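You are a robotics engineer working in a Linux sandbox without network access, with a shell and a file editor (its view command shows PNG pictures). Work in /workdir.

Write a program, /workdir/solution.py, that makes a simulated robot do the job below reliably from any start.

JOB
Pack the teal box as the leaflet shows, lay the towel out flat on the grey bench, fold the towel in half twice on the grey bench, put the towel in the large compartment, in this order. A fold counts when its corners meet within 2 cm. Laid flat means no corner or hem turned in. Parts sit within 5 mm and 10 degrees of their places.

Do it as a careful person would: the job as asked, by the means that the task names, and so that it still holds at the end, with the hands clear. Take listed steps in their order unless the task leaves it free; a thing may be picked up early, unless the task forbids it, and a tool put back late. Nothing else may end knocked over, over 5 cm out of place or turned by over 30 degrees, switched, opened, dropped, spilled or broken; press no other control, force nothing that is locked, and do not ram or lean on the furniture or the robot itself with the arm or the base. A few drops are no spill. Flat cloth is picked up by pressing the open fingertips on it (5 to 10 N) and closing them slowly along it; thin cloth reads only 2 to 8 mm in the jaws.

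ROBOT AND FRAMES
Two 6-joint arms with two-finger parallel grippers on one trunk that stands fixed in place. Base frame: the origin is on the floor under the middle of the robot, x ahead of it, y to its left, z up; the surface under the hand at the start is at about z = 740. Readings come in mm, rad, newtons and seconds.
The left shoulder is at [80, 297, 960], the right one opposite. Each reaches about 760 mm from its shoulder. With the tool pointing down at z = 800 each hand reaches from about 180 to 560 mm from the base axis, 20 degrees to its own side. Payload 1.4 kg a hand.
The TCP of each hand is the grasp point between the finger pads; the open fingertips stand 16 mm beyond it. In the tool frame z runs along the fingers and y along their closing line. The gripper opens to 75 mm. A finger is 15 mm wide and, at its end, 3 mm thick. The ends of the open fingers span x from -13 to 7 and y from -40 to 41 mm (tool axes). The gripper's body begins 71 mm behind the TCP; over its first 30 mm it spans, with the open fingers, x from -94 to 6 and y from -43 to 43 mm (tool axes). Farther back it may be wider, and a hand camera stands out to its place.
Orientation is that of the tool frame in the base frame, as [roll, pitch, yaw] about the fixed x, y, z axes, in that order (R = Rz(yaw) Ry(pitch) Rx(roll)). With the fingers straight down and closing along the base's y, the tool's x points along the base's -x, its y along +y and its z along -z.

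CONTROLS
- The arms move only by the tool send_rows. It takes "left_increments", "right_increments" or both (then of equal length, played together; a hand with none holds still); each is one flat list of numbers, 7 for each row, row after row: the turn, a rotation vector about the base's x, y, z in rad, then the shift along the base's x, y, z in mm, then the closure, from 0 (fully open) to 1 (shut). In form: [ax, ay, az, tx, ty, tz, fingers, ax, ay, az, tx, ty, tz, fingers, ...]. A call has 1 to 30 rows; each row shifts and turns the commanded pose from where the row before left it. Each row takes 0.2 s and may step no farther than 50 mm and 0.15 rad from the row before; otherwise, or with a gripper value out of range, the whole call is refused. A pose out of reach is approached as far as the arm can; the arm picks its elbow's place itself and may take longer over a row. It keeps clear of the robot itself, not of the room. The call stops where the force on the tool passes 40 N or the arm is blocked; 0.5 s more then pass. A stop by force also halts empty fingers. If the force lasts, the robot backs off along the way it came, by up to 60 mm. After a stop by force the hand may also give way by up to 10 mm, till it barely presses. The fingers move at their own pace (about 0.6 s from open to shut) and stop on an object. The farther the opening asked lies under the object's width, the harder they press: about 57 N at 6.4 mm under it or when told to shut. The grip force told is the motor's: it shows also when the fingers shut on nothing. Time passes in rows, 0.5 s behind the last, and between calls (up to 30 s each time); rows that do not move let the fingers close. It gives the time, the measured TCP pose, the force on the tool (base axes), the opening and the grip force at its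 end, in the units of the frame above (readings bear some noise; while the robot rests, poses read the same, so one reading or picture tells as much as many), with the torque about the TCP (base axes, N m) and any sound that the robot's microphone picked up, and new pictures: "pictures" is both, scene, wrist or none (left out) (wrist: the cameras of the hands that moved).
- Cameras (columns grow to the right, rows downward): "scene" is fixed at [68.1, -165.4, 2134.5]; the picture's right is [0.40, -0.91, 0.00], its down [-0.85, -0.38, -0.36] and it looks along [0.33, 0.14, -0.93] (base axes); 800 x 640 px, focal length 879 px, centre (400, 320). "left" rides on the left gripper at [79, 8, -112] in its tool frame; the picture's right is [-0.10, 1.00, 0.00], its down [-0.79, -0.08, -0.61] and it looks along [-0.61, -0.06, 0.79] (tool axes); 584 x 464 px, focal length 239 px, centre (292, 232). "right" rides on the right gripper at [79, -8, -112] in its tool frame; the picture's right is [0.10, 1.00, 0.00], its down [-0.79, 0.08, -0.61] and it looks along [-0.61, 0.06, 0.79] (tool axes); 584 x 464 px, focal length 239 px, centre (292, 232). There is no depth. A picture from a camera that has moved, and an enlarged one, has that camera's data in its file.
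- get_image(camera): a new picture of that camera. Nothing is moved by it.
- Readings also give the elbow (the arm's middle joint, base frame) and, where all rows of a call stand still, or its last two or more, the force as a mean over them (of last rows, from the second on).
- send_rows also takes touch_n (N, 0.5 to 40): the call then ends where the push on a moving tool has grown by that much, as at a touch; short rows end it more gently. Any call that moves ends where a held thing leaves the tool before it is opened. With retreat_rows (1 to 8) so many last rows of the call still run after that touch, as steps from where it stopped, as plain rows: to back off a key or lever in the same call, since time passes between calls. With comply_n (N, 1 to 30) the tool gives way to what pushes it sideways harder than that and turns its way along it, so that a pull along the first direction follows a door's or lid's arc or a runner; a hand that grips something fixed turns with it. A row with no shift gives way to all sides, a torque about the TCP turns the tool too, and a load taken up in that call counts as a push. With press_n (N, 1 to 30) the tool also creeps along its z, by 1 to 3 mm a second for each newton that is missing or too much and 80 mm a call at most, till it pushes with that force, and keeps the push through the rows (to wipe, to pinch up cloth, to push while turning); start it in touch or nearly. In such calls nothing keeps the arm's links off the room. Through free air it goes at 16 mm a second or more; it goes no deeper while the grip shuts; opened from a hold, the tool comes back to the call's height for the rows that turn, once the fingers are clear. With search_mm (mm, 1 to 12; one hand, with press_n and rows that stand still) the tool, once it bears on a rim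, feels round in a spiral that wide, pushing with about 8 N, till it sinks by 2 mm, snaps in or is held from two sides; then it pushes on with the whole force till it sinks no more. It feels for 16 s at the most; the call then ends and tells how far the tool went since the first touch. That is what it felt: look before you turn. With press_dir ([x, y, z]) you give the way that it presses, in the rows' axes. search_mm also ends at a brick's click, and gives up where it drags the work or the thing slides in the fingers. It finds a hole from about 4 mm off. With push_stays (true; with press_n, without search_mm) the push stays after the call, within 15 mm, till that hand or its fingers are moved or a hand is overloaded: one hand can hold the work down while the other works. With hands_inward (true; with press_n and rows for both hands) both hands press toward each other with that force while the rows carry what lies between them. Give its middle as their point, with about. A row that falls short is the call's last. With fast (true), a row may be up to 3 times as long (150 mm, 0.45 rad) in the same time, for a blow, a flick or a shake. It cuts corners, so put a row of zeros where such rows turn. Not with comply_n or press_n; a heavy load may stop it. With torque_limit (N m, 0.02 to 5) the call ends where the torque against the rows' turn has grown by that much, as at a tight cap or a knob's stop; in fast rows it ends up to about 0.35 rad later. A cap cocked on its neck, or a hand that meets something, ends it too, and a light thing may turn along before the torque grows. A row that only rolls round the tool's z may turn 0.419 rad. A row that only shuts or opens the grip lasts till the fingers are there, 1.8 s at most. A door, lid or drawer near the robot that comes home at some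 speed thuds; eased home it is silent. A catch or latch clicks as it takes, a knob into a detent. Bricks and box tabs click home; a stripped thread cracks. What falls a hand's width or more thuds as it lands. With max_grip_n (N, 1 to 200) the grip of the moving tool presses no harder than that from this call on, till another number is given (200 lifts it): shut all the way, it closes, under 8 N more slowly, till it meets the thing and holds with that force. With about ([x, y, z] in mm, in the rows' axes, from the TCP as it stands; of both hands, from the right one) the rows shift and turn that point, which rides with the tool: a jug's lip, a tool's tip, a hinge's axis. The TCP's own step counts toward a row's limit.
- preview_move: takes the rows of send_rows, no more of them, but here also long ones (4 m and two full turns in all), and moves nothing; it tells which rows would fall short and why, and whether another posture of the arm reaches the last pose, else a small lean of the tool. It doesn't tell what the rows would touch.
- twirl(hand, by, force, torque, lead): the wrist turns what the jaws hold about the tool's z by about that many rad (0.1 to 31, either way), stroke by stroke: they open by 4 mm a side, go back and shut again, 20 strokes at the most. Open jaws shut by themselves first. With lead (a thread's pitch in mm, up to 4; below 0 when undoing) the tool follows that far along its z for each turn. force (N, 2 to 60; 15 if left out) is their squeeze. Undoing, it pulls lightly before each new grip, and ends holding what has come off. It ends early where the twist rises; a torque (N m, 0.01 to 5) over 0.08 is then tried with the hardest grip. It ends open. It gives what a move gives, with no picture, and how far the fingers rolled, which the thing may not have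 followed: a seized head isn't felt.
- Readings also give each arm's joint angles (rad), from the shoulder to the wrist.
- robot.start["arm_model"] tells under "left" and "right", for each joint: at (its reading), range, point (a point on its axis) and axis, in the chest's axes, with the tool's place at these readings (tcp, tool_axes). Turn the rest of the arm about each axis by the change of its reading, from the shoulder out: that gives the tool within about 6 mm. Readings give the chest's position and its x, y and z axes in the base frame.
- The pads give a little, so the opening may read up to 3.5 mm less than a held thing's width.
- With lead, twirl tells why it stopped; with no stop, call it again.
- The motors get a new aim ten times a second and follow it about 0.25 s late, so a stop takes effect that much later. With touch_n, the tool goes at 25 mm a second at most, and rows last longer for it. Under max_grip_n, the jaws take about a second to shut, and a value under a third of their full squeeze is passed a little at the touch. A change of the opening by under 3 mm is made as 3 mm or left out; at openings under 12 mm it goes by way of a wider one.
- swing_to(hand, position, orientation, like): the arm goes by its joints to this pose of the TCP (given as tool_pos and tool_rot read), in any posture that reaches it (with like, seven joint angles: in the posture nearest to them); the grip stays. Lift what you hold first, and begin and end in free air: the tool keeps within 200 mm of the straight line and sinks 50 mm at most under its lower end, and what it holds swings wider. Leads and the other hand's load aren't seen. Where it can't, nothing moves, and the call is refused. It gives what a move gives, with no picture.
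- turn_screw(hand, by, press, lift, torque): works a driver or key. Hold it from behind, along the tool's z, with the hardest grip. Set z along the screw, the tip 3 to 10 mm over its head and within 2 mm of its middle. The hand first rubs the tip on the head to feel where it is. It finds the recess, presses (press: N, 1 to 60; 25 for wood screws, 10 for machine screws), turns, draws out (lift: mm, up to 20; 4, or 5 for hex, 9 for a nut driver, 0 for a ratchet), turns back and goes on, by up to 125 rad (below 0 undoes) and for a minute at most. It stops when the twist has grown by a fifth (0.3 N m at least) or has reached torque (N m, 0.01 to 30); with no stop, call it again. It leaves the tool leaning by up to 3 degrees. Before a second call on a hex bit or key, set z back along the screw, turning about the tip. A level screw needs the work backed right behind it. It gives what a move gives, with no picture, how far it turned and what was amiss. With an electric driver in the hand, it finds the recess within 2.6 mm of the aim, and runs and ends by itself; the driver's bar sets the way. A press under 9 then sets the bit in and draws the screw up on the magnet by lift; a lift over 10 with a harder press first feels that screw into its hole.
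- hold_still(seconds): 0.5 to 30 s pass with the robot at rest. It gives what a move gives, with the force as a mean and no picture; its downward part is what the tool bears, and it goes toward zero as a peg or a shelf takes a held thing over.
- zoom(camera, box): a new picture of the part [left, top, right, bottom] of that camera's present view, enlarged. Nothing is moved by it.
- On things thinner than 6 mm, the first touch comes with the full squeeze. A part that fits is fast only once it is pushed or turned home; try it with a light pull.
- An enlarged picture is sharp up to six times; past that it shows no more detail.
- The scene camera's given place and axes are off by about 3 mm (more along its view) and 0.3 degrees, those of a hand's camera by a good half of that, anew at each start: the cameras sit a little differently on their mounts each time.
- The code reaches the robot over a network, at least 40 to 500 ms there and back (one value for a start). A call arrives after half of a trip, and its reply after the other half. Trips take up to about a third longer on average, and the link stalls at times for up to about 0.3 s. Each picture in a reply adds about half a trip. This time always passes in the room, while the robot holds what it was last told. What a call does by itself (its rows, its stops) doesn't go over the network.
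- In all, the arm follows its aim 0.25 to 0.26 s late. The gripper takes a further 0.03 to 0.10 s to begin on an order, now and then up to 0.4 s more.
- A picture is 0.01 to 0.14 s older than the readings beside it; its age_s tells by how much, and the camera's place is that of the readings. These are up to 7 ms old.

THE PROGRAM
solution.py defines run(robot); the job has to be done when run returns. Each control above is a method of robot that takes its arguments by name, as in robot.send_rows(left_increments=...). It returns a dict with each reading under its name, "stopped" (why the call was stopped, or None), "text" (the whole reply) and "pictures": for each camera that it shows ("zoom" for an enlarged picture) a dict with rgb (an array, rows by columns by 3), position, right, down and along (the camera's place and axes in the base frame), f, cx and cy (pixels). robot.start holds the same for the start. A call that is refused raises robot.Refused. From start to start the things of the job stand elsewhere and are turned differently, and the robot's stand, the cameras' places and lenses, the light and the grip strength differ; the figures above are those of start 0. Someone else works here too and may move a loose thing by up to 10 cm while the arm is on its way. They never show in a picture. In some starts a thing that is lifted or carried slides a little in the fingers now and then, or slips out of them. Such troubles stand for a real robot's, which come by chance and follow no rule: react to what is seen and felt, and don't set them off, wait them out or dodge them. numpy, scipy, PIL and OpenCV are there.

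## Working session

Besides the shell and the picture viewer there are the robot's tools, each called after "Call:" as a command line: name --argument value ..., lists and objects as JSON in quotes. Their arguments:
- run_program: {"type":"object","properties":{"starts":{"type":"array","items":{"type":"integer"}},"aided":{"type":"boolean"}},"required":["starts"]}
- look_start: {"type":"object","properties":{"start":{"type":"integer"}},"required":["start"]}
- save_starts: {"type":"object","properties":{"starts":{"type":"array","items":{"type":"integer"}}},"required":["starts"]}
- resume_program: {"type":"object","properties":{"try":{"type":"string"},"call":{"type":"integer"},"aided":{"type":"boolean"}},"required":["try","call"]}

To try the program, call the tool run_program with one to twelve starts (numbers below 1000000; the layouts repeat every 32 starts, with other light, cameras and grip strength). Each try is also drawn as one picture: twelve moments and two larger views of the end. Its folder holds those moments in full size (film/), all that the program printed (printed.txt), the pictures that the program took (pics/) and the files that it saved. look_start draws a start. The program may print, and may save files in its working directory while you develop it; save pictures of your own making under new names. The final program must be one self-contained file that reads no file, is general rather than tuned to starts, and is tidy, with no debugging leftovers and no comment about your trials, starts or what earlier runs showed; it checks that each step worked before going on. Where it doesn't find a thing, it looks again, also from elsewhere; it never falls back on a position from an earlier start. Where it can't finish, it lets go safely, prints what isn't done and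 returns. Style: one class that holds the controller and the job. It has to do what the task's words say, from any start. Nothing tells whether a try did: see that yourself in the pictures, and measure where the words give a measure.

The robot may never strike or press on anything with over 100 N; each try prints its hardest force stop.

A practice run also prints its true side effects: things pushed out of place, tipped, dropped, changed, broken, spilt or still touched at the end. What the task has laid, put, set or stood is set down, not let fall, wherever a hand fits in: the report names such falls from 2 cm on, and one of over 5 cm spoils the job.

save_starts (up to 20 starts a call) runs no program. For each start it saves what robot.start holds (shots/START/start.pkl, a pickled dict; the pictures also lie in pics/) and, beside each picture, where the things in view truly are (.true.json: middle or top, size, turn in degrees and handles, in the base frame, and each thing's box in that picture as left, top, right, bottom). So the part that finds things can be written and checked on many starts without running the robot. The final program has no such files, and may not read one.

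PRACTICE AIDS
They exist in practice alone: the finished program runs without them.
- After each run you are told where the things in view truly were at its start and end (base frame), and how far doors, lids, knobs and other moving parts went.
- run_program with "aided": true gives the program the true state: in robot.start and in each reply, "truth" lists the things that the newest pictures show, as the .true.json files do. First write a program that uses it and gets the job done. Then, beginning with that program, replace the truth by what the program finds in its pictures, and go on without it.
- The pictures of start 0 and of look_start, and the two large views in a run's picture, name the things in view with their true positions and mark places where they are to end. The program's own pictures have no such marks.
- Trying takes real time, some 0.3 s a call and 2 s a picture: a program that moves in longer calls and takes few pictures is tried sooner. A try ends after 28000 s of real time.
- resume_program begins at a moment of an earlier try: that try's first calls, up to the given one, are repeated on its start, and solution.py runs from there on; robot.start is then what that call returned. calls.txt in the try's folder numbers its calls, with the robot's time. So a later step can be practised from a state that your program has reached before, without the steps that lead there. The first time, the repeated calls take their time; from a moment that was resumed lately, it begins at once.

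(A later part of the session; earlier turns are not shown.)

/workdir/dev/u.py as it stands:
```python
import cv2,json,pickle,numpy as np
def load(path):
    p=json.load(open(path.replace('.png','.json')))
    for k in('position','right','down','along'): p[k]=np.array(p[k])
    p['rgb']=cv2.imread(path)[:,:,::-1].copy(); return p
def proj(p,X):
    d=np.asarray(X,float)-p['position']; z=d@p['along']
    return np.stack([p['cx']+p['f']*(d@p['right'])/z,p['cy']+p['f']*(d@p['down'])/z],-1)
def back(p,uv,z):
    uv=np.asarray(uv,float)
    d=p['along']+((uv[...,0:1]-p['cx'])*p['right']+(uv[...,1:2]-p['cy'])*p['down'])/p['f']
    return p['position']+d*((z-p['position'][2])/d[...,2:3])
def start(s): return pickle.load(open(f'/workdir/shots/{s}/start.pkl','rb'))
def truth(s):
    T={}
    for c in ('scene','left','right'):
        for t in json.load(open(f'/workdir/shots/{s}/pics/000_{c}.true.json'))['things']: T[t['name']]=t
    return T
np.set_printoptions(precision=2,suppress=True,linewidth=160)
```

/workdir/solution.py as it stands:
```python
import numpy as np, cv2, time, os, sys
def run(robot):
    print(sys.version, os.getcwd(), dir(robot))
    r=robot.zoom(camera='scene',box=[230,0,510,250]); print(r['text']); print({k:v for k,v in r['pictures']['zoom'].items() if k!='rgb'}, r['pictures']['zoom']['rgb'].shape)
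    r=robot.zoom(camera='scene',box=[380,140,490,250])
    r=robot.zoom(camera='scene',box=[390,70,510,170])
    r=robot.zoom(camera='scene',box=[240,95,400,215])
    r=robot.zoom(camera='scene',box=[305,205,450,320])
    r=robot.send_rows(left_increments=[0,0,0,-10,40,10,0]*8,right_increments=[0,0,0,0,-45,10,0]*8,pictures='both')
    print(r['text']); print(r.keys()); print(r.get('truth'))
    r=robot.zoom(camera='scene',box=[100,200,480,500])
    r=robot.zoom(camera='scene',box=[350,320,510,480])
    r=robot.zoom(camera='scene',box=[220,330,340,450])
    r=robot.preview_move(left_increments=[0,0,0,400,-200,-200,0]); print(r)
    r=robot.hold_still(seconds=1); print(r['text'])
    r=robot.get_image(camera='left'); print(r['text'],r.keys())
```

```bash
cd /workdir; cat > dev/base.py <<'E'
"""dev motion library"""
import numpy as np, cv2, pickle
from scipy.spatial.transform import Rotation as Rot
np.set_printoptions(precision=2,suppress=True,linewidth=160)
HANDS=('left','right')
def rv(v): return cv2.Rodrigues(np.asarray(v,float))[0]
def lg(R): return Rot.from_matrix(R).as_rotvec()
def aim(yaw,tilt=0.0):
    return rv([0,0,yaw])@rv([0,-tilt,0])@np.diag([-1.,1,-1])
class Arm:
    def __init__(s,m,chest):
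        k=[0,1,3,4,5,6]
        s.at=np.array(m['at'])[k]; s.lim=np.array(m['range'])[k]
        s.P=np.array(m['point'])[k]+chest; s.A=np.array(m['axis'])[k]; s.A/=np.linalg.norm(s.A,axis=1)[:,None]
        s.p0=np.array(m['tcp'])+chest; s.R0=Rot.from_matrix(np.array(m['tool_axes']).T).as_matrix()
        s.sg=np.sign(s.A[0,2])
        P=s.P; s.r0=np.linalg.norm((P[1]-P[0])[:2]); s.L1=np.linalg.norm(P[2]-P[1]); s.L2=np.linalg.norm(P[3]-P[2])
        s.bend=s.at[2]-np.arccos((P[2]-P[1])@(P[3]-P[2])/s.L1/s.L2)
        W=P[4]+s.A[4]*((P[3]-P[4])@s.A[4]); s.L3=np.linalg.norm(W-P[3]); s.w=s.R0.T@(s.p0-W)
    def fk(s,q,full=False):
        R=np.eye(3); t=np.zeros(3); pts=[];ax=[]
        for i in range(6):
            pts.append(R@s.P[i]+t); ax.append(R@s.A[i])
            Q=rv(s.A[i]*(q[i]-s.at[i])); t=t+R@(s.P[i]-Q@s.P[i]); R=R@Q
        if full: return R@s.p0+t,R@s.R0,np.array(pts),np.array(ax)
        return R@s.p0+t,R@s.R0
    def ik(s,p,R):
        W=p-R@s.w; d=W-s.P[0]; ph=np.arctan2(d[1],d[0])
        er=np.array([np.cos(ph),np.sin(ph),0]); n=np.array([-er[1],er[0],0]); z=R[:,2]
        be=np.arcsin(np.clip(z@n,-1,1)); tau=np.arctan2(z@er,z[2])%(2*np.pi)
        h=np.hypot(d[0],d[1])-s.r0-s.L3*np.sin(tau); v=W[2]-s.P[1][2]-s.L3*np.cos(tau)
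        c=(h*h+v*v-s.L1**2-s.L2**2)/(2*s.L1*s.L2)
        if abs(c)>1: return None
        e=np.arccos(c); q2=np.arctan2(h,v)-np.arctan2(s.L2*np.sin(e),s.L1+s.L2*np.cos(e)); q3=e+s.bend
        x0=er*np.cos(tau)-np.array([0,0,np.sin(tau)])
        roll=np.arctan2(np.cross(x0,R[:,0])@z,x0@R[:,0])
        return np.array([s.sg*ph,q2,q3,tau-q2-q3,np.pi/2-s.sg*be,s.sg*roll])
    def margin(s,q):
        if q is None: return -1
        return min((q-s.lim[:,0]).min(),(s.lim[:,1]-q).min(),q[2]-s.bend-0.25)
class Base:
    def __init__(s,robot):
        s.robot=robot; s.r=robot.start; s.log=[]
        m=robot.start.get('arm_model') or pickle.load(open('/workdir/shots/0/start.pkl','rb'))['arm_model']
        s.arm={h:Arm(m[h],np.array([0,0,960.])) for h in HANDS}
        s.grip={h:max(0,1-s.r[h+'_width']/75) if s.r[h+'_width']>12 else 1 for h in HANDS}
        s.cmd={h:s.pose(h) for h in HANDS}
    def pose(s,h): return np.array(s.r[h+'_tool_pos']),Rot.from_euler('xyz',s.r[h+'_tool_rot']).as_matrix()
    def q(s,h): return np.array(s.r[h+'_joint angles'])[[0,1,3,4,5,6]]
    def tr(s,name='towel',r=None):
        for t in (r or s.r).get('truth',[]):
            if t['name']==name: return t
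    def send(s,paths,grips=None,**kw):
        """paths: hand -> list of commanded (p,R)"""
        n=max(len(v) for v in paths.values())
        for a in range(0,n,30):
            k={}
            for h,path in paths.items():
                rows=[]; p0,R0=s.cmd[h]
                for i in range(a,min(n,a+30)):
                    p,R=path[min(i,len(path)-1)]
                    g=s.grip[h] if not grips or h not in grips else grips[h][min(i,len(grips[h])-1)]
                    rows+=[*lg(R@R0.T),*(p-p0),g]; p0,R0=p,R; s.grip[h]=g
                k[h+'_increments']=[float(v) for v in rows]; s.cmd[h]=(p0,R0)
            k2=dict(kw)
            if a+30<n: k2.pop('pictures',None)
            s.r=s.robot.send_rows(**k,**k2)
            odd=[f'{k}: {v}' for k,v in s.r.items() if 'reach' in k]
            if s.r['stopped'] or odd:
                print('  !',s.r['stopped'],odd)
                for h in paths: s.cmd[h]=s.pose(h)
                break
        return s.r
    def line(s,h,p,R=None,step=40,n=None,frm=None):
        p0,R0=frm or s.cmd[h]; R=R0 if R is None else R; p=np.array(p,float); w=lg(R@R0.T)
        n=n or max(1,int(np.ceil(max(np.linalg.norm(p-p0)/step,np.linalg.norm(w)/0.14))))
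        return [(p0+(p-p0)*t,rv(w*t)@R0) for t in np.arange(1,n+1)/n]
    def jline(s,h,p,R,frm=None):
        a=s.arm[h]; q0=a.ik(*(frm or s.cmd[h])); q1=a.ik(np.array(p,float),R)
        assert a.margin(q1)>0,(h,p,q1)
        ts=np.linspace(0,1,41); F=[a.fk(q0+(q1-q0)*t) for t in ts]
        c=np.r_[0,np.cumsum([max(np.linalg.norm(F[i+1][0]-F[i][0])/45,np.linalg.norm(lg(F[i+1][1]@F[i][1].T))/.14) for i in range(40)])]
        n=max(1,int(np.ceil(c[-1])))
        return [a.fk(q0+(q1-q0)*t) for t in np.interp(np.arange(1,n)/n*c[-1],c,ts)]+[(np.array(p,float),R)]
    def go(s,h,p,R=None,step=40,**kw): return s.send({h:s.line(h,p,R,step)},**kw)
    def jgo(s,h,p,R,**kw): return s.send({h:s.jline(h,p,R)},**kw)
    def fingers(s,h,g,n=1,**kw): return s.send({h:[s.cmd[h]]*n},{h:[g]},**kw)
    def off(s,h):
        p,R=s.pose(h); return np.r_[p-s.cmd[h][0],np.degrees(lg(R@s.cmd[h][1].T))]
E
cd dev; python3 - <<'E'
from base import *
from u import start
for h in HANDS:
    a=Arm(start(0)['arm_model'][h],np.array([0,0,960.])); print(a.r0,a.L1,a.L2,a.bend,a.L3,a.w)
    for i in range(3):
        q=a.at+np.random.uniform(-.5,.5,6); print(a.ik(*a.fk(q))-q)
    for s in (1,9,30):
        S=start(s); q=np.array(S[h+'_joint angles'])[[0,1,3,4,5,6]]; print(a.fk(q)[0]-S[h+'_tool_pos'])
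a=Arm(start(0)['arm_model']['left'],np.array([0,0,960.]))
for z in(745,790,850,950,1050,1150,1250):
  print(z,[(t,(lambda v:(v[0],v[-1]) if v else None)([x for x in range(0,800,5) if a.margin(a.ik(np.array([60.+x,300,z]),aim(0,np.radians(t))))>0.02])) for t in(0,15,30,45,60,90)])
E
cat > /workdir/dev/e1.py <<'E'
from base import *
import time
def run(robot):
    b=Base(robot); D=np.radians; rec=[]
    box=np.array(b.tr('teal box',robot.get_image(camera='scene'))['centre'])
    b.jgo('right',[300,-400,980],aim(0))
    rng=np.random.default_rng(1)
    def shot(h):
        r=b.r; rec.append(dict(h=h,q=b.q(h),pose=b.pose(h),cmd=b.cmd[h],pic=r['pictures'][h],f=r[h+'_ft_force'],truth=r['truth']))
        print(h,b.cmd[h][0],b.off(h),r[h+'_ft_force'])
    h='left'
    for i in range(16):
        while True:
            yaw=D(rng.uniform(-50,50)); tilt=D(rng.uniform(-5,40))
            p=box+[60,0,0]+[rng.uniform(-60,60),rng.uniform(-80,80),rng.uniform(70,160)]
            if b.arm[h].margin(b.arm[h].ik(p,aim(yaw,tilt)))>.05: break
        b.jgo(h,p,aim(yaw,tilt),pictures='wrist'); shot(h)
    b.jgo(h,box+[100,0,60],aim(0,D(30)),pictures='both'); shot(h)
    robot.zoom(camera=h,box=[146,60,438,292])
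    for ax in range(3):
        for d in [1,1,1,1,1,1,-1,-1,-1,-1,-1,-1]:
            p=b.cmd[h][0].copy(); p[ax]+=d; b.go(h,p); print(ax,d,b.pose(h)[0],b.off(h),b.r[h+'_ft_force'])
    print(b.r['text'])
    pickle.dump(rec,open('rec.pkl','wb'))
E
cat > /workdir/mk.sh <<'E'
#!/bin/bash
printf 'import sys\nsys.path.insert(0,"/workdir/dev")\nfrom %s import run\n' $1 > /workdir/solution.py; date
E
chmod +x /workdir/mk.sh; /workdir/mk.sh e1
```

```text
20.00849819451725 263.94978689137065 252.23808197811846 0.24014655404370622 74.02374249652934 [ 44.01   0.03 166.29]
[ 0. -0. -0.  0.  0.  0.]
[ 0. -0. -0.  0.  0.  0.]
[ 0. -0. -0.  0.  0. -0.]
[0.16 0.06 0.07]
[ 0.08 -0.49  0.17]
[-0.19  0.32 -0.1 ]
20.014244927051323 263.94851770752564 252.23709084906602 0.24007842558988535 73.96327166419032 [ 43.92   0.02 166.3 ]
[ 0. -0.  0.  0.  0. -0.]
[ 0. -0. -0.  0.  0. -0.]
[-0. -0.  0.  0.  0. -0.]
[-0.54 -0.36 -0.09]
[-0.43 -0.11 -0.14]
[ 0.26 -0.03  0.19]
745 [(0, (65, 485)), (15, (130, 550)), (30, (195, 610)), (45, (250, 670)), (60, (335, 710)), (90, (590, 740))]
790 [(0, (35, 480)), (15, (95, 545)), (30, (170, 610)), (45, (245, 665)), (60, (300, 715)), (90, (575, 755))]
850 [(0, (0, 470)), (15, (5, 530)), (30, (70, 595)), (45, (140, 660)), (60, (285, 715)), (90, (535, 765))]
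950 [(0, (35, 410)), (15, (35, 490)), (30, (50, 560)), (45, (90, 630)), (60, (160, 695)), (90, (345, 770))]
1050 [(0, None), (15, (130, 405)), (30, (85, 500)), (45, (90, 575)), (60, (125, 650)), (90, (220, 750))]
1150 [(0, None), (15, None), (30, (230, 355)), (45, (115, 485)), (60, (125, 580)), (90, (170, 715))]
1250 [(0, None), (15, None), (30, None), (45, None), (60, (135, 450)), (90, (170, 645))]
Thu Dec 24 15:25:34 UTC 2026
```

Call:
run_program --starts '[4]' --aided true

```text
start 4: the program ran to its end; ended at 63 s after 56 calls; force stops 0; side effects: none; picture: runs/005_start4/film.png
truly, at the start (base frame, mm): foam inlay middle [605.0, 157.0, 750.0], turned -90.0 degrees; orange lotion bottle middle [372.0, 134.0, 772.0], turned -108.0 degrees; blue lotion bottle middle [670.0, 6.0, 772.0], turned -73.0 degrees; green lotion bottle middle [486.0, 138.0, 772.0], turned -65.0 degrees; red lotion bottle middle [424.0, 134.0, 772.0], turned -15.0 degrees; purple wrapped soap middle [434.0, 226.0, 762.0], turned -104.0 degrees; pink wrapped soap middle [516.0, 213.0, 762.0], turned 130.0 degrees; cream wrapped soap middle [380.0, 204.0, 762.0], turned 63.0 degrees; towel middle [462.0, -67.0, 762.0], its own corners [[453.0, 6.0, 763.0], [502.0, -60.0, 743.0], [507.0, 0.0, 743.0], [349.0, -136.0, 743.0]], 24% lying open; grey bench top [645.0, -230.0, 740.0], turned -90.0 degrees; large compartment top [442.0, 380.0, 744.0], turned -90.0 degrees; teal box middle [490.0, 380.0, 758.0], turned -90.0 degrees
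truly, at the end (base frame, mm): foam inlay middle [605.0, 157.0, 750.0], turned -90.0 degrees; orange lotion bottle middle [372.0, 134.0, 772.0], turned -108.0 degrees; blue lotion bottle middle [670.0, 6.0, 772.0], turned -73.0 degrees; green lotion bottle middle [486.0, 138.0, 772.0], turned -65.0 degrees; red lotion bottle middle [424.0, 134.0, 772.0], turned -15.0 degrees; purple wrapped soap middle [434.0, 226.0, 762.0], turned -104.0 degrees; pink wrapped soap middle [516.0, 213.0, 762.0], turned 130.0 degrees; cream wrapped soap middle [380.0, 204.0, 762.0], turned 63.0 degrees; towel middle [462.0, -67.0, 762.0], its own corners [[453.0, 6.0, 763.0], [502.0, -60.0, 743.0], [507.0, 0.0, 743.0], [349.0, -136.0, 743.0]], 24% lying open; grey bench top [645.0, -230.0, 740.0], turned -90.0 degrees; large compartment top [442.0, 380.0, 744.0], turned -90.0 degrees; teal box middle [490.0, 380.0, 758.0], turned -90.0 degrees; gift box leaflet middle [829.0, 168.0, 873.0], turned -81.0 degrees; yellow t-shirt middle [547.0, -440.0, 762.0], its own corners (two of the hem, then the upper outer ends) [[496.0, -463.0, 743.0], [551.0, -434.0, 742.0], [579.0, -502.0, 741.0], [503.0, -325.0, 741.0]], the middle of its top edge [592.0, -405.0, 742.0], 22% lying open; white mailer right lid wing middle [535.0, 710.0, 741.0], turned to 0.0 degrees (shut 90.0, open 0.0); white mailer right back ear middle [447.0, 700.0, 741.0], turned to 0.0 degrees (shut 90.0, open 0.0)
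truly, parts that move: white mailer right inner wall turns from 90 (shut) to 0 (open) degrees: 0 at the start, 0 to 0 on the way, 0 at the end; white mailer right wall top turns from 90 (shut) to 0 (open) degrees: 0 at the start, 0 to 0 on the way, 0 at the end; white mailer right back ear turns from 90 (shut) to 0 (open) degrees: 0 at the start, 0 to 0 on the way, 0 at the end; white mailer right lid wing turns from 90 (shut) to 0 (open) degrees: 0 at the start, 0 to 0 on the way, 0 at the end
-0.1]
1 1 [591.3 377.9 823.4] [ 1.3  -5.1   5.4  -0.28 -0.02 -1.05] [0.9, -0.2, 1.1]
1 1 [591.2 378.9 823.3] [ 1.2  -5.1   5.3  -0.28 -0.02 -1.  ] [0.0, 0.6, 0.7]
1 1 [590.9 380.7 823.3] [ 0.9  -4.3   5.3  -0.28 -0.02 -0.77] [-0.4, -0.7, 0.7]
1 1 [590.9 380.9 823.3] [ 0.9  -5.1   5.3  -0.28 -0.02 -0.77] [0.1, -0.9, 0.0]
1 -1 [590.8 381.2 823.2] [ 0.8  -3.8   5.2  -0.28 -0.02 -0.65] [0.2, 0.2, 1.5]
1 -1 [590.7 381.1 823.1] [ 0.7  -2.9   5.1  -0.28 -0.02 -0.65] [-0.1, -0.3, 1.1]
1 -1 [590.7 381.1 823. ] [ 0.7  -1.9   5.   -0.28 -0.02 -0.65] [-0.4, 0.3, 0.6]
1 -1 [590.8 380.5 823. ] [ 0.8  -1.5   5.   -0.28 -0.02 -0.77] [-0.1, 0.1, -0.4]
1 -1 [590.8 380.2 822.9] [ 0.8  -0.8   4.9  -0.28 -0.02 -0.77] [0.1, -0.2, -0.3]
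1 -1 [590.5 379.7 822.9] [ 0.5  -0.3   4.9  -0.28 -0.02 -0.82] [1.1, 1.0, 0.1]
2 1 [590.4 379.7 822.8] [ 0.4  -0.3   3.8  -0.28 -0.02 -0.82] [0.6, 0.6, 0.3]
2 1 [590.4 379.4 822.8] [ 0.4  -0.6   2.8  -0.28 -0.02 -0.82] [1.1, -0.2, 0.2]
2 1 [590.4 379.6 822.7] [ 0.4  -0.4   1.7  -0.28 -0.02 -0.82] [-0.5, 0.2, -0.2]
2 1 [590.3 379.4 822.7] [ 0.3  -0.6   0.7  -0.28 -0.02 -0.82] [0.6, -0.5, 0.0]
2 1 [590.3 379.4 822.7] [ 0.3  -0.6  -0.3  -0.28  0.09 -0.82] [1.3, 0.6, 1.3]
2 1 [590.3 379.3 822.7] [ 0.3  -0.7  -1.3  -0.28  0.09 -0.82] [0.7, 0.1, 0.0]
2 -1 [590.2 379.6 822.7] [ 0.2  -0.4  -0.3  -0.28  0.09 -0.82] [1.4, -0.8, 0.1]
2 -1 [590.2 379.4 822.6] [ 0.2  -0.6   0.6  -0.28  0.09 -0.82] [2.2, 0.2, 0.0]
2 -1 [590.1 379.2 822.5] [ 0.1  -0.8   1.5  -0.28  0.09 -0.82] [1.7, -0.2, 0.2]
2 -1 [590.1 379.4 822.4] [ 0.1  -0.6   2.4  -0.28  0.09 -0.82] [0.9, 0.5, 0.2]
2 -1 [590.2 379.2 822.2] [ 0.2  -0.8   3.2  -0.28  0.09 -0.82] [1.8, 0.1, 0.2]
2 -1 [590.7 379.1 822.3] [ 0.7  -0.9   4.3  -0.18 -0.02 -0.82] [1.6, 0.6, 0.2]
t: 63.3
left_tool_pos: [590.7, 379.1, 822.3]
left_tool_rot: [-3.138, 0.524, 3.129]
left_ft_force: [1.6, 0.6, 0.2]
left_torque: [-0.03, 0.08, -0.02]
left_width: 75.1
left_gripper_force: 0.0
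left_joint angles: [-0.164, 0.845, 0.0, 1.3, 0.48, 1.478, -0.154]
left_elbow: [274.0, 334.8, 1134.9]
right_tool_pos: [301.4, -399.8, 976.8]
right_tool_rot: [-3.138, -0.002, 3.134]
right_ft_force: [0.8, 0.2, 0.1]
right_torque: [-0.02, -0.02, -0.06]
right_width: 75.1
right_gripper_force: 0.0
right_joint angles: [-0.335, 0.117, 0.0, 1.716, 1.311, 1.574, -0.328]
right_elbow: [108.0, -317.1, 1222.0]
left joints allow a turn about the tool's z of: [1.92, -2.269]
chest position: [0.0, -0.0, 960.0]
chest axes: [[1.0, 0.0, 0.0], [0.0, 1.0, 0.0], [0.0, 0.0, 1.0]]
```

```bash
cd /workdir/runs; d=$(ls | tail -1); echo $d; cat $d/printed.txt | head -56; ls $d/pics | wc -l
```

```text
005_start4
left [507.3  451.78 856.06] [-5.2   1.42  8.84 -0.24  1.84  1.99] [0.2, 0.3, 1.0]
left [539.1  387.93 830.48] [ 1.   -2.33  5.42 -0.83 -1.35  0.16] [-2.4, -1.2, -0.7]
left [529.57 426.15 855.29] [ 6.23 -3.75  7.71  0.11 -2.56 -2.92] [-3.0, -0.5, 0.2]
left [523.23 325.7  915.29] [  2.57  -4.7  -15.09  -0.85   0.58  -1.9 ] [-0.4, -0.1, -0.8]
left [561.15 341.62 903.59] [ -6.35  -3.82 -15.09  -0.97   3.86   0.87] [3.3, 0.2, 0.1]
left [580.36 323.67 901.77] [11.64  6.73 10.43  0.81 -3.99  2.14] [-4.1, -0.8, -1.4]
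left [512.99 428.38 845.22] [-16.59  -5.98 -18.12  -1.63   5.37  -1.29] [1.9, 0.5, -1.2]
left [593.35 440.25 870.47] [ 2.05  3.45  7.83  1.56 -0.88  2.57] [-4.0, -1.8, -0.7]
left [509.74 360.02 856.51] [-8.34 -4.02 -7.31 -1.51  2.7  -1.22] [2.2, 0.7, 1.3]
left [537.55 300.93 851.62] [ 8.25 -0.23 10.78 -1.01 -2.69 -1.76] [-4.9, 0.1, -0.7]
left [513.56 459.38 849.89] [-11.66  -0.48 -14.29  -0.62   4.74   3.5 ] [3.7, 2.0, 0.2]
left [540.51 406.4  869.03] [ 7.49 -3.8   4.67 -0.83 -2.22  1.5 ] [-4.6, -0.6, -1.3]
left [577.18 358.4  868.36] [ -7.28  -1.2  -14.06  -0.16   3.4   -2.49] [3.4, 0.0, 0.2]
left [514.39 345.41 856.27] [10.51  2.29  5.83  0.43 -3.32  1.94] [-5.2, -0.3, -1.3]
left [600.12 410.34 873.03] [-7.32 -4.64  8.57 -0.6   1.09 -2.38] [-4.2, -1.1, 0.5]
left [515.54 321.23 873.55] [-4.04  4.87 -9.45  0.68  2.7   2.72] [3.8, 0.5, 0.6]
left [590. 380. 818.] [-1.6  -3.4   9.8   0.19  0.6  -2.62] [0.4, 1.0, 0.3]
0 1 [593.2 377.4 829.1] [ 2.2  -2.6  11.1  -0.18 -0.59 -1.23] [-1.2, -0.6, 1.2]
0 1 [593.2 377.4 829. ] [ 1.2  -2.6  11.   -0.18 -0.54 -1.11] [-2.0, 0.1, 1.1]
0 1 [592.9 377.6 828.4] [-0.1  -2.4  10.4  -0.18 -0.54 -1.11] [-1.7, -0.2, 0.3]
0 1 [593.  377.4 827.7] [-1.   -2.6   9.7  -0.18 -0.42 -1.11] [-2.1, -0.2, 0.5]
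0 1 [592.7 377.3 825.2] [-2.3  -2.7   7.2  -0.18 -0.08 -1.11] [-3.5, -0.6, 0.6]
0 1 [592.8 377.3 825.2] [-3.2  -2.7   7.2  -0.18 -0.08 -1.11] [-2.0, -0.7, -0.1]
0 -1 [592.9 377.4 825.2] [-2.1  -2.6   7.2  -0.18 -0.08 -1.11] [-2.7, 0.3, 0.7]
0 -1 [592.8 377.4 825.2] [-1.2  -2.6   7.2  -0.18 -0.19 -1.11] [-0.9, 0.9, 0.6]
0 -1 [592.7 377.4 825.2] [-0.3  -2.6   7.2  -0.18 -0.19 -1.11] [-0.3, 0.4, 0.3]
0 -1 [592.6 377.5 825.2] [ 0.6  -2.5   7.2  -0.18 -0.19 -1.  ] [1.0, 0.4, 1.1]
0 -1 [592.5 377.5 825.1] [ 1.5  -2.5   7.1  -0.18 -0.19 -1.  ] [1.7, -0.2, 0.3]
0 -1 [591.4 377.5 823.7] [ 1.4  -2.5   5.7  -0.28  0.04 -1.05] [1.6, -0.3, 1.7]
1 1 [591.5 377.7 823.6] [ 1.5  -3.3   5.6  -0.28 -0.08 -1.05] [0.2, 0.1, 0.0]
1 1 [591.4 377.8 823.5] [ 1.4  -4.2   5.5  -0.28 -0.08 -1.05] [1.1, -0.4, -0.1]
1 1 [591.3 377.9 823.4] [ 1.3  -5.1   5.4  -0.28 -0.02 -1.05] [0.9, -0.2, 1.1]
1 1 [591.2 378.9 823.3] [ 1.2  -5.1   5.3  -0.28 -0.02 -1.  ] [0.0, 0.6, 0.7]
1 1 [590.9 380.7 823.3] [ 0.9  -4.3   5.3  -0.28 -0.02 -0.77] [-0.4, -0.7, 0.7]
1 1 [590.9 380.9 823.3] [ 0.9  -5.1   5.3  -0.28 -0.02 -0.77] [0.1, -0.9, 0.0]
1 -1 [590.8 381.2 823.2] [ 0.8  -3.8   5.2  -0.28 -0.02 -0.65] [0.2, 0.2, 1.5]
1 -1 [590.7 381.1 823.1] [ 0.7  -2.9   5.1  -0.28 -0.02 -0.65] [-0.1, -0.3, 1.1]
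1 -1 [590.7 381.1 823. ] [ 0.7  -1.9   5.   -0.28 -0.02 -0.65] [-0.4, 0.3, 0.6]
1 -1 [590.8 380.5 823. ] [ 0.8  -1.5   5.   -0.28 -0.02 -0.77] [-0.1, 0.1, -0.4]
1 -1 [590.8 380.2 822.9] [ 0.8  -0.8   4.9  -0.28 -0.02 -0.77] [0.1, -0.2, -0.3]
1 -1 [590.5 379.7 822.9] [ 0.5  -0.3   4.9  -0.28 -0.02 -0.82] [1.1, 1.0, 0.1]
2 1 [590.4 379.7 822.8] [ 0.4  -0.3   3.8  -0.28 -0.02 -0.82] [0.6, 0.6, 0.3]
2 1 [590.4 379.4 822.8] [ 0.4  -0.6   2.8  -0.28 -0.02 -0.82] [1.1, -0.2, 0.2]
2 1 [590.4 379.6 822.7] [ 0.4  -0.4   1.7  -0.28 -0.02 -0.82] [-0.5, 0.2, -0.2]
2 1 [590.3 379.4 822.7] [ 0.3  -0.6   0.7  -0.28 -0.02 -0.82] [0.6, -0.5, 0.0]
2 1 [590.3 379.4 822.7] [ 0.3  -0.6  -0.3  -0.28  0.09 -0.82] [1.3, 0.6, 1.3]
2 1 [590.3 379.3 822.7] [ 0.3  -0.7  -1.3  -0.28  0.09 -0.82] [0.7, 0.1, 0.0]
2 -1 [590.2 379.6 822.7] [ 0.2  -0.4  -0.3  -0.28  0.09 -0.82] [1.4, -0.8, 0.1]
2 -1 [590.2 379.4 822.6] [ 0.2  -0.6   0.6  -0.28  0.09 -0.82] [2.2, 0.2, 0.0]
2 -1 [590.1 379.2 822.5] [ 0.1  -0.8   1.5  -0.28  0.09 -0.82] [1.7, -0.2, 0.2]
2 -1 [590.1 379.4 822.4] [ 0.1  -0.6   2.4  -0.28  0.09 -0.82] [0.9, 0.5, 0.2]
2 -1 [590.2 379.2 822.2] [ 0.2  -0.8   3.2  -0.28  0.09 -0.82] [1.8, 0.1, 0.2]
2 -1 [590.7 379.1 822.3] [ 0.7  -0.9   4.3  -0.18 -0.02 -0.82] [1.6, 0.6, 0.2]
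t: 63.3
left_tool_pos: [590.7, 379.1, 822.3]
left_tool_rot: [-3.138, 0.524, 3.129]
46
```

```bash
cd /workdir/dev; python3 - <<'E'
from base import *
from u import *
rec=pickle.load(open('../runs/005_start4/rec.pkl','rb'))
a=Arm(start(4)['arm_model']['left'],np.array([0,0,960.]))
qp=a.at
for r in rec:
    qc=a.ik(*r['cmd']); print(np.degrees(qc-qp).round(0), np.degrees(r['q']-qc)); qp=qc
ims=[r['pic']['rgb'][:,:,::-1] for r in rec]
cv2.imwrite('t.jpg',np.vstack([np.hstack(ims[0:3]),np.hstack(ims[3:6])]))
E
ls ../runs/005_start4/pics | tail -8
```

```text
[-36.  17.  17. -70. -13. -30.] [-0.02 -0.92 -1.79  4.23  1.51  1.48]
[  9.   8. -10.   7.   2.  -1.] [-0.12 -1.11  1.05 -1.14 -0.91  0.63]
[ -2.   8. -22.  26.  14.  27.] [ 0.37 -1.72  1.58 -2.52 -1.45 -2.34]
[12. -8. -1.  9.  3.  9.] [ 0.2   1.54  0.82 -1.88 -1.24 -1.36]
[ -1.  -4.  12. -23.  -1. -10.] [ 0.29  2.57 -1.95  3.45 -0.08  1.38]
[  1.  23. -44.  36.  -6. -10.] [-0.46 -1.97  1.81 -3.95  1.11  1.43]
[-13. -24.  58. -46.   2.   4.] [ 0.02  2.11 -0.68  4.11 -0.71 -1.02]
[ -4.  28. -57.  42. -30. -59.] [ 0.18 -2.7   3.56 -3.5   2.06  2.69]
[  7. -27.  51. -26.   3.   5.] [-0.1   1.41 -1.03  3.12 -1.18 -1.15]
[ 12.  30. -54.  40.  27.  70.] [-0.21 -0.97 -0.8  -0.93 -1.2  -1.9 ]
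[-19. -19.  35. -29. -12. -52.] [-0.05  2.55 -1.64  3.13  1.84  3.17]
[  9.  11. -24.  21.   2. -14.] [ 0.15 -1.01  0.79 -2.15 -0.94  1.83]
[  6. -16.  33. -42.  10.  50.] [-0.22  1.97 -1.31  2.61 -1.2  -2.35]
[  2.  20. -37.  50.  -1. -19.] [-0.24 -1.3   0.66 -2.83  0.17  1.71]
[ -7.   3. -10. -15.   5.  31.] [ 0.21 -1.38  0.52  1.85 -1.09 -1.94]
[  8. -23.  40.  -8. -18. -58.] [-0.36  2.08 -1.5   1.6   1.21  2.15]
[ -6.   9.   1. -27.   7.  36.] [ 0.14 -0.66 -1.33  2.75 -0.93 -2.18]
023_left.json
023_left.png
024_left.json
024_left.png
024_scene.json
024_scene.png
025_zoom.json
025_zoom.png
```

View /workdir/dev/t.jpg

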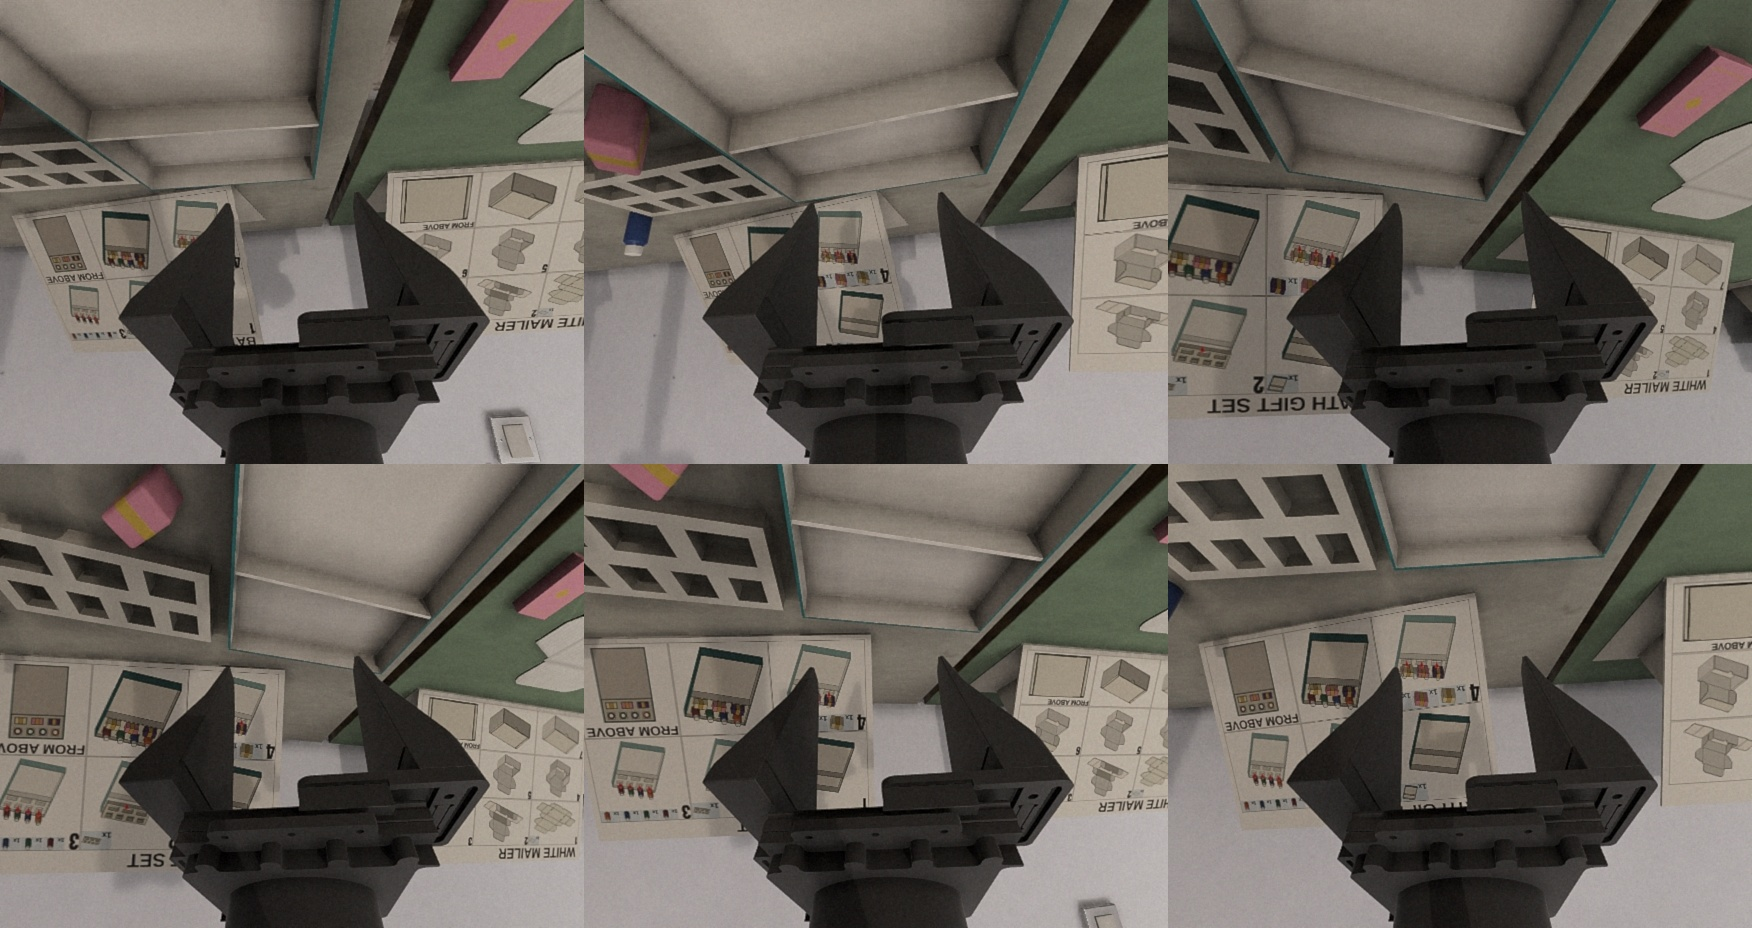

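View /workdir/runs/005_start4/pics/025_zoom.png

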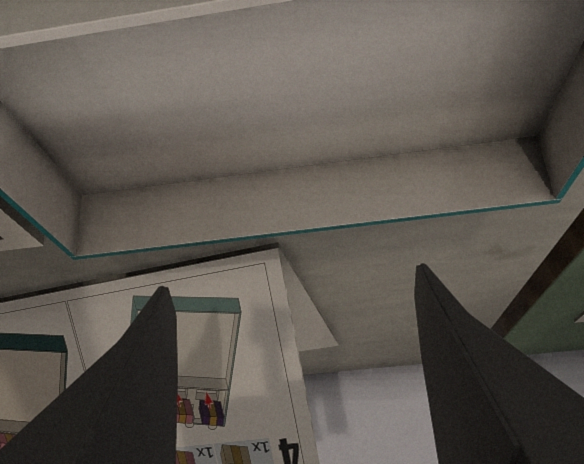

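View /workdir/runs/005_start4/pics/024_scene.png

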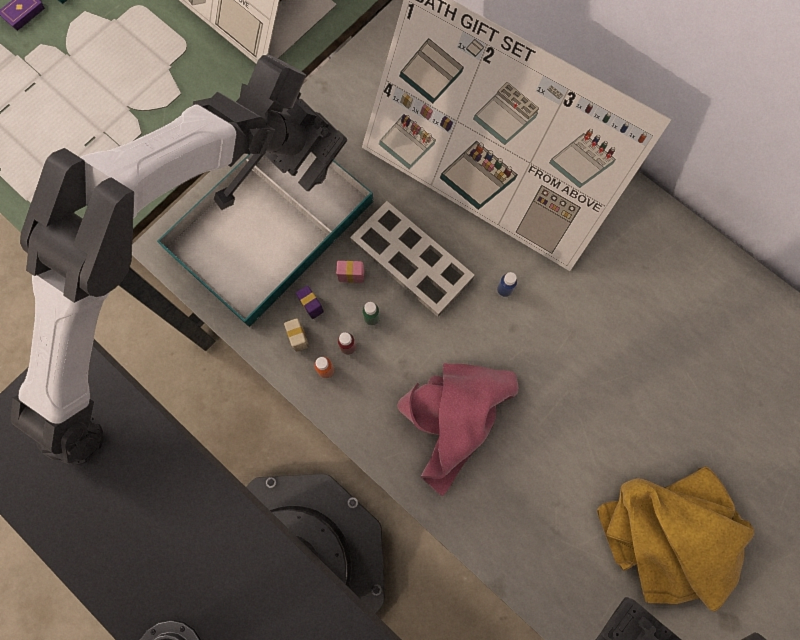

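```bash
cd /workdir/dev; cat > vis0.py <<'E'
import numpy as np, cv2
from types import SimpleNamespace as NS
from scipy.optimize import least_squares
from scipy.ndimage import map_coordinates
from base import rv,lg
def view(pic,gain=None):
    rgb=pic['rgb'].astype(np.float32)
    if gain is None:
        s=rgb[::4,::4].reshape(-1,3); s=s[s.min(1)>40]; gain=1/np.median(s/s.mean(1,keepdims=True),0)
    R=np.array([pic['right'],pic['down'],pic['along']]).T; U,_,V=np.linalg.svd(R)
    return NS(img=rgb*gain.astype(np.float32),p=np.array(pic['position'],float),R=U@V,f=pic['f'],c=np.array([pic['cx'],pic['cy']])-0.5)
def project(v,X,p=None,R=None):
    d=(X-(v.p if p is None else p))@(v.R if R is None else R)
    return v.c+v.f*d[...,:2]/np.maximum(d[...,2:],1.0)
def loop(pts,step):
    P=[];T=[]
    for a,b in zip(pts,np.roll(pts,-1,0)):
        L=np.linalg.norm(b-a); n=max(1,int(L/step)); t=(np.arange(n)+.5)/n
        P.append(a+t[:,None]*(b-a)); T.append(np.tile((b-a)/L,(n,1)))
    return np.vstack(P),np.vstack(T)
def rect(x,y,w,h,z): return np.array([[x-w/2,y-h/2,z],[x+w/2,y-h/2,z],[x+w/2,y+h/2,z],[x-w/2,y+h/2,z]],float)
def steps(ch,uv,n,reach):
    s=np.arange(-reach-1,reach+1.01,0.5); t=np.stack([-n[:,1],n[:,0]],1)
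    prof=0
    for k in(-1.5,0,1.5):
        g=uv[:,None]+k*t[:,None]+s[None,:,None]*n[:,None]
        prof=prof+cv2.remap(ch,g[...,0].astype(np.float32),g[...,1].astype(np.float32),cv2.INTER_LINEAR,borderMode=cv2.BORDER_REPLICATE)
    d=(prof[:,4:]-prof[:,:-4])/3; s=s[2:-2]
    i=np.clip(np.argmax(d*np.exp(-.5*(s/reach)**2),1),1,len(s)-2); r=np.arange(len(uv))
    a,b,c=d[r,i-1],d[r,i],d[r,i+1]
    o=np.clip(.5*(a-c)/np.minimum(a-2*b+c,-1e-6),-1,1)
    return s[i]+.5*o,b
E
cat > cal1.py <<'E'
from base import *
from u import *
from vis0 import *
import sys
def model(T,cam,ins=3):
    b=np.array(T['teal box']['centre']); f=T['foam inlay']; Rf=rv([0,0,np.radians(f['yaw']+90)]); c=np.array(f['centre'])
    E=[]
    E.append((*loop(rect(b[0],b[1],302-2*ins,206-2*ins,776)[::-1],5),0))
    C=np.vstack([rect(b[0],b[1],302,206,776),rect(b[0],b[1],302,206,740)])
    top=rect(b[0],b[1],302,206,776)
    for i in range(4):
        a,e=top[i],top[(i+1)%4]; out=np.cross(e-a,[0,0,1])
        dz=np.array([0,0,-36. if (cam-a)@out>0 else 0]); P,Tn=loop(np.array([a+dz,e+dz]),5); k=len(P)//2; E.append((P[:k],Tn[:k],0))
    L=[rect(0,0,90,197,10)]+[rect(21.5,y,29,29,10)[::-1] for y in(-70.5,-23.5,23.5,70.5)]+[rect(-21.5,y,27,45,10)[::-1] for y in(-63,0,63)]
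    for l in L: E.append((*loop(l@Rf.T+c,5),1))
    return np.vstack([e[0] for e in E]),np.vstack([e[1] for e in E]),np.concatenate([[e[2]]*len(e[0]) for e in E])
def pnp(pic,T,x0=None):
    v=view(pic); I=cv2.GaussianBlur(v.img,(0,0),.7); ch=[(I[...,1]+I[...,2])/2-I[...,0],I.mean(2)*.5]
    P,Tn,k=model(T,v.p); H,W=I.shape[:2]
    cam=lambda x:(v.p+x[3:],rv(x[:3])@v.R)
    def geo(x):
        uv=project(v,P,*cam(x)); t=project(v,P+Tn,*cam(x))-uv; t/=np.linalg.norm(t,axis=1)[:,None]+1e-9
        return uv,np.stack([t[:,1],-t[:,0]],1),(uv[:,0]>2)&(uv[:,0]<W-3)&(uv[:,1]>2)&(uv[:,1]<H-3)&((P-v.p)@v.R[:,2]>20)
    best=None
    for trial in range(25 if x0 is None else 1):
        x=np.r_[np.random.randn(3)*.04,0,0,0] if x0 is None else x0
        for reach in(16,10,6,4,3,2):
            uv,n,ok=geo(x); o=np.zeros(len(P)); w=o.copy()
            for c in(0,1):
                m=ok&(k==c)
                if m.any(): o[m],w[m]=steps(ch[c],uv[m],n[m],reach)
            m=ok&(w>3); tg=uv[m]+n[m]*o[m,None]
            f=lambda x:np.r_[((project(v,P[m],*cam(x))-tg)*n[m]).sum(1),x[3:]/20,x[:3]/.1]
            r=least_squares(f,x,loss='cauchy',f_scale=reach/4,max_nfev=6,x_scale=[.01]*3+[2]*3); x=r.x
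        sc=(np.abs(r.fun[:-6])<.8).sum()
        if best is None or sc>best[0]: best=(sc,x,ok.sum(),np.sqrt(np.diag(np.linalg.inv(r.jac.T@r.jac)))*.5)
    uv,n,ok=geo(best[1]); im=pic['rgb'][:,:,::-1].copy()
    for a in uv[ok]: im[int(a[1]+.5),int(a[0]+.5)]=(0,0,255)
    return best,cam(best[1]),v,im
if __name__=='__main__':
    rec=pickle.load(open(sys.argv[1],'rb')); s=int(sys.argv[2]); T=truth(s); out=[]; ims=[]
    for r in rec:
        b,(p,R),v,im=pnp(r['pic'],T); ims.append(im)
        D=R@v.R.T; tp=p+D@(r['pose'][0]-v.p)
        print(b[0],b[2],'rot',np.degrees(lg(D)),'tcp',tp-r['pose'][0],'sd',np.degrees(b[3][:3]).max().round(2),b[3][3:].max().round(1))
        out.append(dict(h=r['h'],q=r['q'],cmd=r['cmd'],pose=r['pose'],true=(tp,D@r['pose'][1]),sc=b[0],n=b[2],sd=b[3]))
    pickle.dump(out,open(f'cal{s}.pkl','wb'))
    cv2.imwrite('t.jpg',np.vstack([np.hstack(ims[0:3]),np.hstack(ims[3:6])]))
E
time python3 cal1.py ../runs/005_start4/rec.pkl 4
```

```text
328 397 rot [ 0.16 -1.68 -0.04] tcp [-4.49 -0.69  6.37] sd 0.08 0.5
407 471 rot [ 0.41 -3.24  0.11] tcp [-2.13  4.35  7.04] sd 0.06 0.3
246 288 rot [ 0.35 -3.6  -2.23] tcp [2.28 0.51 2.95] sd 0.08 0.5
416 480 rot [-0.32 -2.02 -0.69] tcp [-1.1   5.11 -4.84] sd 0.08 0.4
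343 395 rot [-0.43 -1.44  0.06] tcp [-6.21 -1.44  3.32] sd 0.08 0.3
151 364 rot [-3.22 -1.51 -1.43] tcp [ 23.81 -17.84  14.42] sd 0.35 1.4
292 365 rot [-0.14 -1.09 -1.19] tcp [-5.67 -2.26  2.37] sd 0.07 0.5
372 451 rot [ 1.37 -2.9   1.15] tcp [-2.    1.25  5.04] sd 0.11 0.7
378 507 rot [ 0.21 -1.87 -0.48] tcp [-3.35  0.46 -0.01] sd 0.09 0.6
429 491 rot [-0.57 -4.26 -1.13] tcp [3.75 1.99 2.68] sd 0.09 0.4
395 532 rot [-0.3  -0.78  1.43] tcp [-6.72 -4.08 -4.31] sd 0.07 0.4
321 499 rot [ 0.23 -4.26  0.53] tcp [2.71 2.98 2.25] sd 0.12 0.7
333 378 rot [ 0.46 -1.37 -1.67] tcp [-4.84  3.08  2.57] sd 0.08 0.3
404 511 rot [-0.03 -4.99  0.68] tcp [ 6.45  2.19 -0.68] sd 0.08 0.4
196 235 rot [ 0.28 -1.7  -2.17] tcp [-5.74 -2.16  0.5 ] sd 0.14 0.6
362 506 rot [ 0.28 -2.8   1.19] tcp [0.17 1.88 0.16] sd 0.12 0.6
329 371 rot [ 0.46 -2.14 -1.91] tcp [-4.02 -1.69  4.69] sd 0.07 0.3
real	0m11.631s
user	0m11.508s
sys	0m0.145s
```

```bash
cd /workdir/dev; python3 - <<'E'
from base import *
from u import *
C=pickle.load(open('cal4.pkl','rb'))
a=Arm(start(4)['arm_model']['left'],np.array([0,0,960.]))
for r in C:
    if r['sc']<180: continue
    qc=a.ik(*r['cmd']); qr=a.ik(*r['pose']); print(np.degrees(qr).round(0), np.degrees(qr-qc),np.degrees(a.ik(*r['true'])-qr))
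E
```

```text
[-22.  27. 102.  16.  79. -15.] [ 0.02 -0.89 -1.7   4.1   1.54  1.41] [-0.34 -2.38  2.76 -1.99 -0.61 -0.03]
[-13.  35.  96.  17.  79. -17.] [-0.07 -1.15  1.11 -1.23 -0.9   0.67] [-0.74 -2.8   4.26 -4.64 -0.62 -0.35]
[-14.  42.  74.  43.  92.   8.] [ 0.33 -1.7   1.59 -2.51 -1.4  -2.25] [-0.32 -2.94  5.13 -5.8  -1.53 -2.12]
[-2. 38. 72. 52. 95. 18.] [ 0.25  1.51  0.89 -1.92 -1.29 -1.32] [-0.83 -2.14  4.91 -4.89 -0.89 -1.31]
[-3. 35. 81. 35. 96. 10.] [ 0.26  2.57 -2.01  3.48 -0.05  1.36] [-0.05 -2.76  4.09 -2.72 -0.44  0.27]
[-16.  34.  97.  24.  91.   1.] [ 0.01  2.09 -0.62  4.12 -0.7  -1.08] [-0.18 -2.11  3.14 -2.05 -0.97 -1.05]
[-20.  58.  44.  58.  63. -54.] [ 0.23 -2.56  3.27 -3.26  2.01  2.57] [-0.02 -5.9  10.62 -8.37  0.72  1.03]
[-13.  35.  91.  39.  62. -53.] [-0.13  1.42 -0.99  3.06 -1.22 -1.15] [-0.28 -1.93  3.49 -3.08 -0.43 -0.75]
[-2. 62. 37. 76. 90. 16.] [-0.21 -1.01 -0.7  -0.96 -1.22 -1.88] [-0.4  -6.26 11.15 -9.1  -0.9  -1.43]
[-20.  47.  71.  50.  81. -31.] [-0.01  2.64 -1.73  3.17  1.87  3.18] [-0.03 -2.31  5.18 -3.75 -0.24  1.51]
[-12.  54.  49.  67.  80. -46.] [ 0.16 -0.84  0.55 -2.02 -0.99  1.86] [-0.49 -4.99  8.93 -8.19 -0.62  0.18]
[-6. 41. 80. 30. 90. -0.] [-0.13  1.99 -1.25  2.63 -1.17 -2.36] [-0.5  -2.29  3.78 -2.89 -0.83 -2.03]
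[ -4.  58.  45.  74.  90. -16.] [-0.26 -1.23  0.55 -2.66  0.23  1.67] [-0.37 -5.32  9.67 -9.33 -0.39  0.35]
[-11.  61.  35.  64.  94.  12.] [ 0.14 -1.37  0.48  1.9  -1.15 -1.97] [ 0.02 -6.38 12.26 -7.74 -0.82 -1.99]
[ -4.  42.  73.  55.  79. -42.] [-0.32  2.1  -1.51  1.62  1.28  2.23] [-0.19 -2.85  4.96 -5.1   0.3   0.97]
[ -9.  48.  74.  29.  84. -10.] [ 0.23 -0.7  -1.31  2.77 -0.92 -2.24] [-0.02 -3.03  5.05 -4.03 -0.86 -1.73]
```

```bash
cd /workdir/dev; cat > cal2.py <<'E'
from base import *
from u import *
from scipy.optimize import least_squares
C=[r for r in pickle.load(open('cal4.pkl','rb')) if r['sc']>180]
a=Arm(start(4)['arm_model']['left'],np.array([0,0,960.]))
def fit(name,use):
    def pred(x,r):
        qr=a.ik(*r['pose']); e=np.degrees(a.ik(*r['cmd'])-qr); x=x*use
        p,R,P,A=a.fk(qr,True)
        g=np.array([0,np.cross(P[3]-P[1],[0,0,-1])@A[1],np.cross(P[3]-P[2],[0,0,-1])@A[2],np.cross(p-P[3],[0,0,-1])@A[3],np.cross(p-P[4],[0,0,-1])@A[4],0])/200
        p,R=a.fk(qr+np.radians(x[:6]+x[6:12]*e*.3+x[18:24]*g+x[24:30]*np.tanh(e*2)))
        return p+x[12:15]*3+R@x[15:18],R
    def f(x):
        o=[]
        for r in C:
            p,R=pred(x,r); o+=[*(p-r['true'][0]),*np.degrees(lg(R@r['true'][1].T))*3]
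        return np.r_[o,x*.2]
    s=least_squares(f,np.zeros(30)); res=s.fun[:-30].reshape(-1,6)/[1,1,1,3,3,3]
    print(name,'rms',np.sqrt((res**2).mean(0))); print((s.x*use).reshape(5,6))
def U(*k):
    u=np.zeros(30)
    for i,j in k: u[i:j]=1
    return u
fit('a',U((0,6)))
fit('a,t',U((0,6),(12,18)))
fit('a,b,t',U((0,18)))
fit('a,sign,t',U((0,6),(12,18),(24,30)))
fit('a,b,t,g',U((0,24)))
fit('all',U((0,30)))
E
python3 cal2.py
```

```text
a rms [3.56 2.57 2.64 0.42 1.22 1.16]
[[-0.29 -2.73  4.74 -4.28 -0.59 -0.56]
 [ 0.    0.    0.    0.    0.    0.  ]
 [ 0.    0.    0.    0.    0.    0.  ]
 [ 0.    0.    0.    0.    0.    0.  ]
 [ 0.    0.    0.    0.    0.    0.  ]]
a,t rms [2.92 2.83 2.53 0.43 1.21 1.15]
[[-0.69 -1.52  2.37 -3.25 -0.71 -0.9 ]
 [-0.   -0.   -0.   -0.    0.    0.  ]
 [-1.74 -1.78 -2.07 -1.84  0.92 -4.57]
 [ 0.    0.    0.    0.    0.    0.  ]
 [ 0.    0.    0.    0.    0.    0.  ]]
a,b,t rms [1.46 2.57 1.99 0.36 0.46 0.3 ]
[[-0.4  -0.54  0.03 -2.31 -0.57 -0.64]
 [-2.3  -0.7  -1.34 -1.65 -0.28 -1.85]
 [-3.71 -0.99 -1.96 -1.29  0.19 -1.52]
 [ 0.    0.    0.    0.    0.    0.  ]
 [ 0.    0.    0.    0.    0.    0.  ]]
a,sign,t rms [1.77 2.66 1.58 0.36 0.62 0.5 ]
[[-0.64 -0.44  0.65 -2.68 -0.63 -0.83]
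 [-0.    0.   -0.   -0.    0.    0.  ]
 [-3.31 -1.89 -1.41 -1.61  1.   -2.79]
 [ 0.   -0.   -0.    0.   -0.   -0.  ]
 [-0.38 -0.31 -0.38 -1.06 -0.15 -0.98]]
a,b,t,g rms [1.25 2.24 1.84 0.36 0.42 0.29]
[[-0.43 -5.65 -1.85 -1.29 -0.64 -0.67]
 [-1.8  -0.79 -1.29 -1.65 -0.32 -1.83]
 [-1.41 -0.41 -4.67  1.04 -0.64  3.29]
 [ 0.    1.25  2.36  1.96  1.65  0.  ]
 [ 0.    0.    0.    0.    0.    0.  ]]
all rms [1.22 2.2  1.74 0.35 0.39 0.28]
[[-0.34 -5.79 -2.15 -1.16 -0.52 -0.6 ]
 [ 0.06 -0.75 -0.92 -2.13  1.02 -2.65]
 [-1.57 -0.06 -5.01  0.93 -1.16  3.09]
 [ 0.    1.35  2.38  2.06  2.07  0.  ]
 [-0.27 -0.04 -0.22  0.33 -0.57  0.49]]
```

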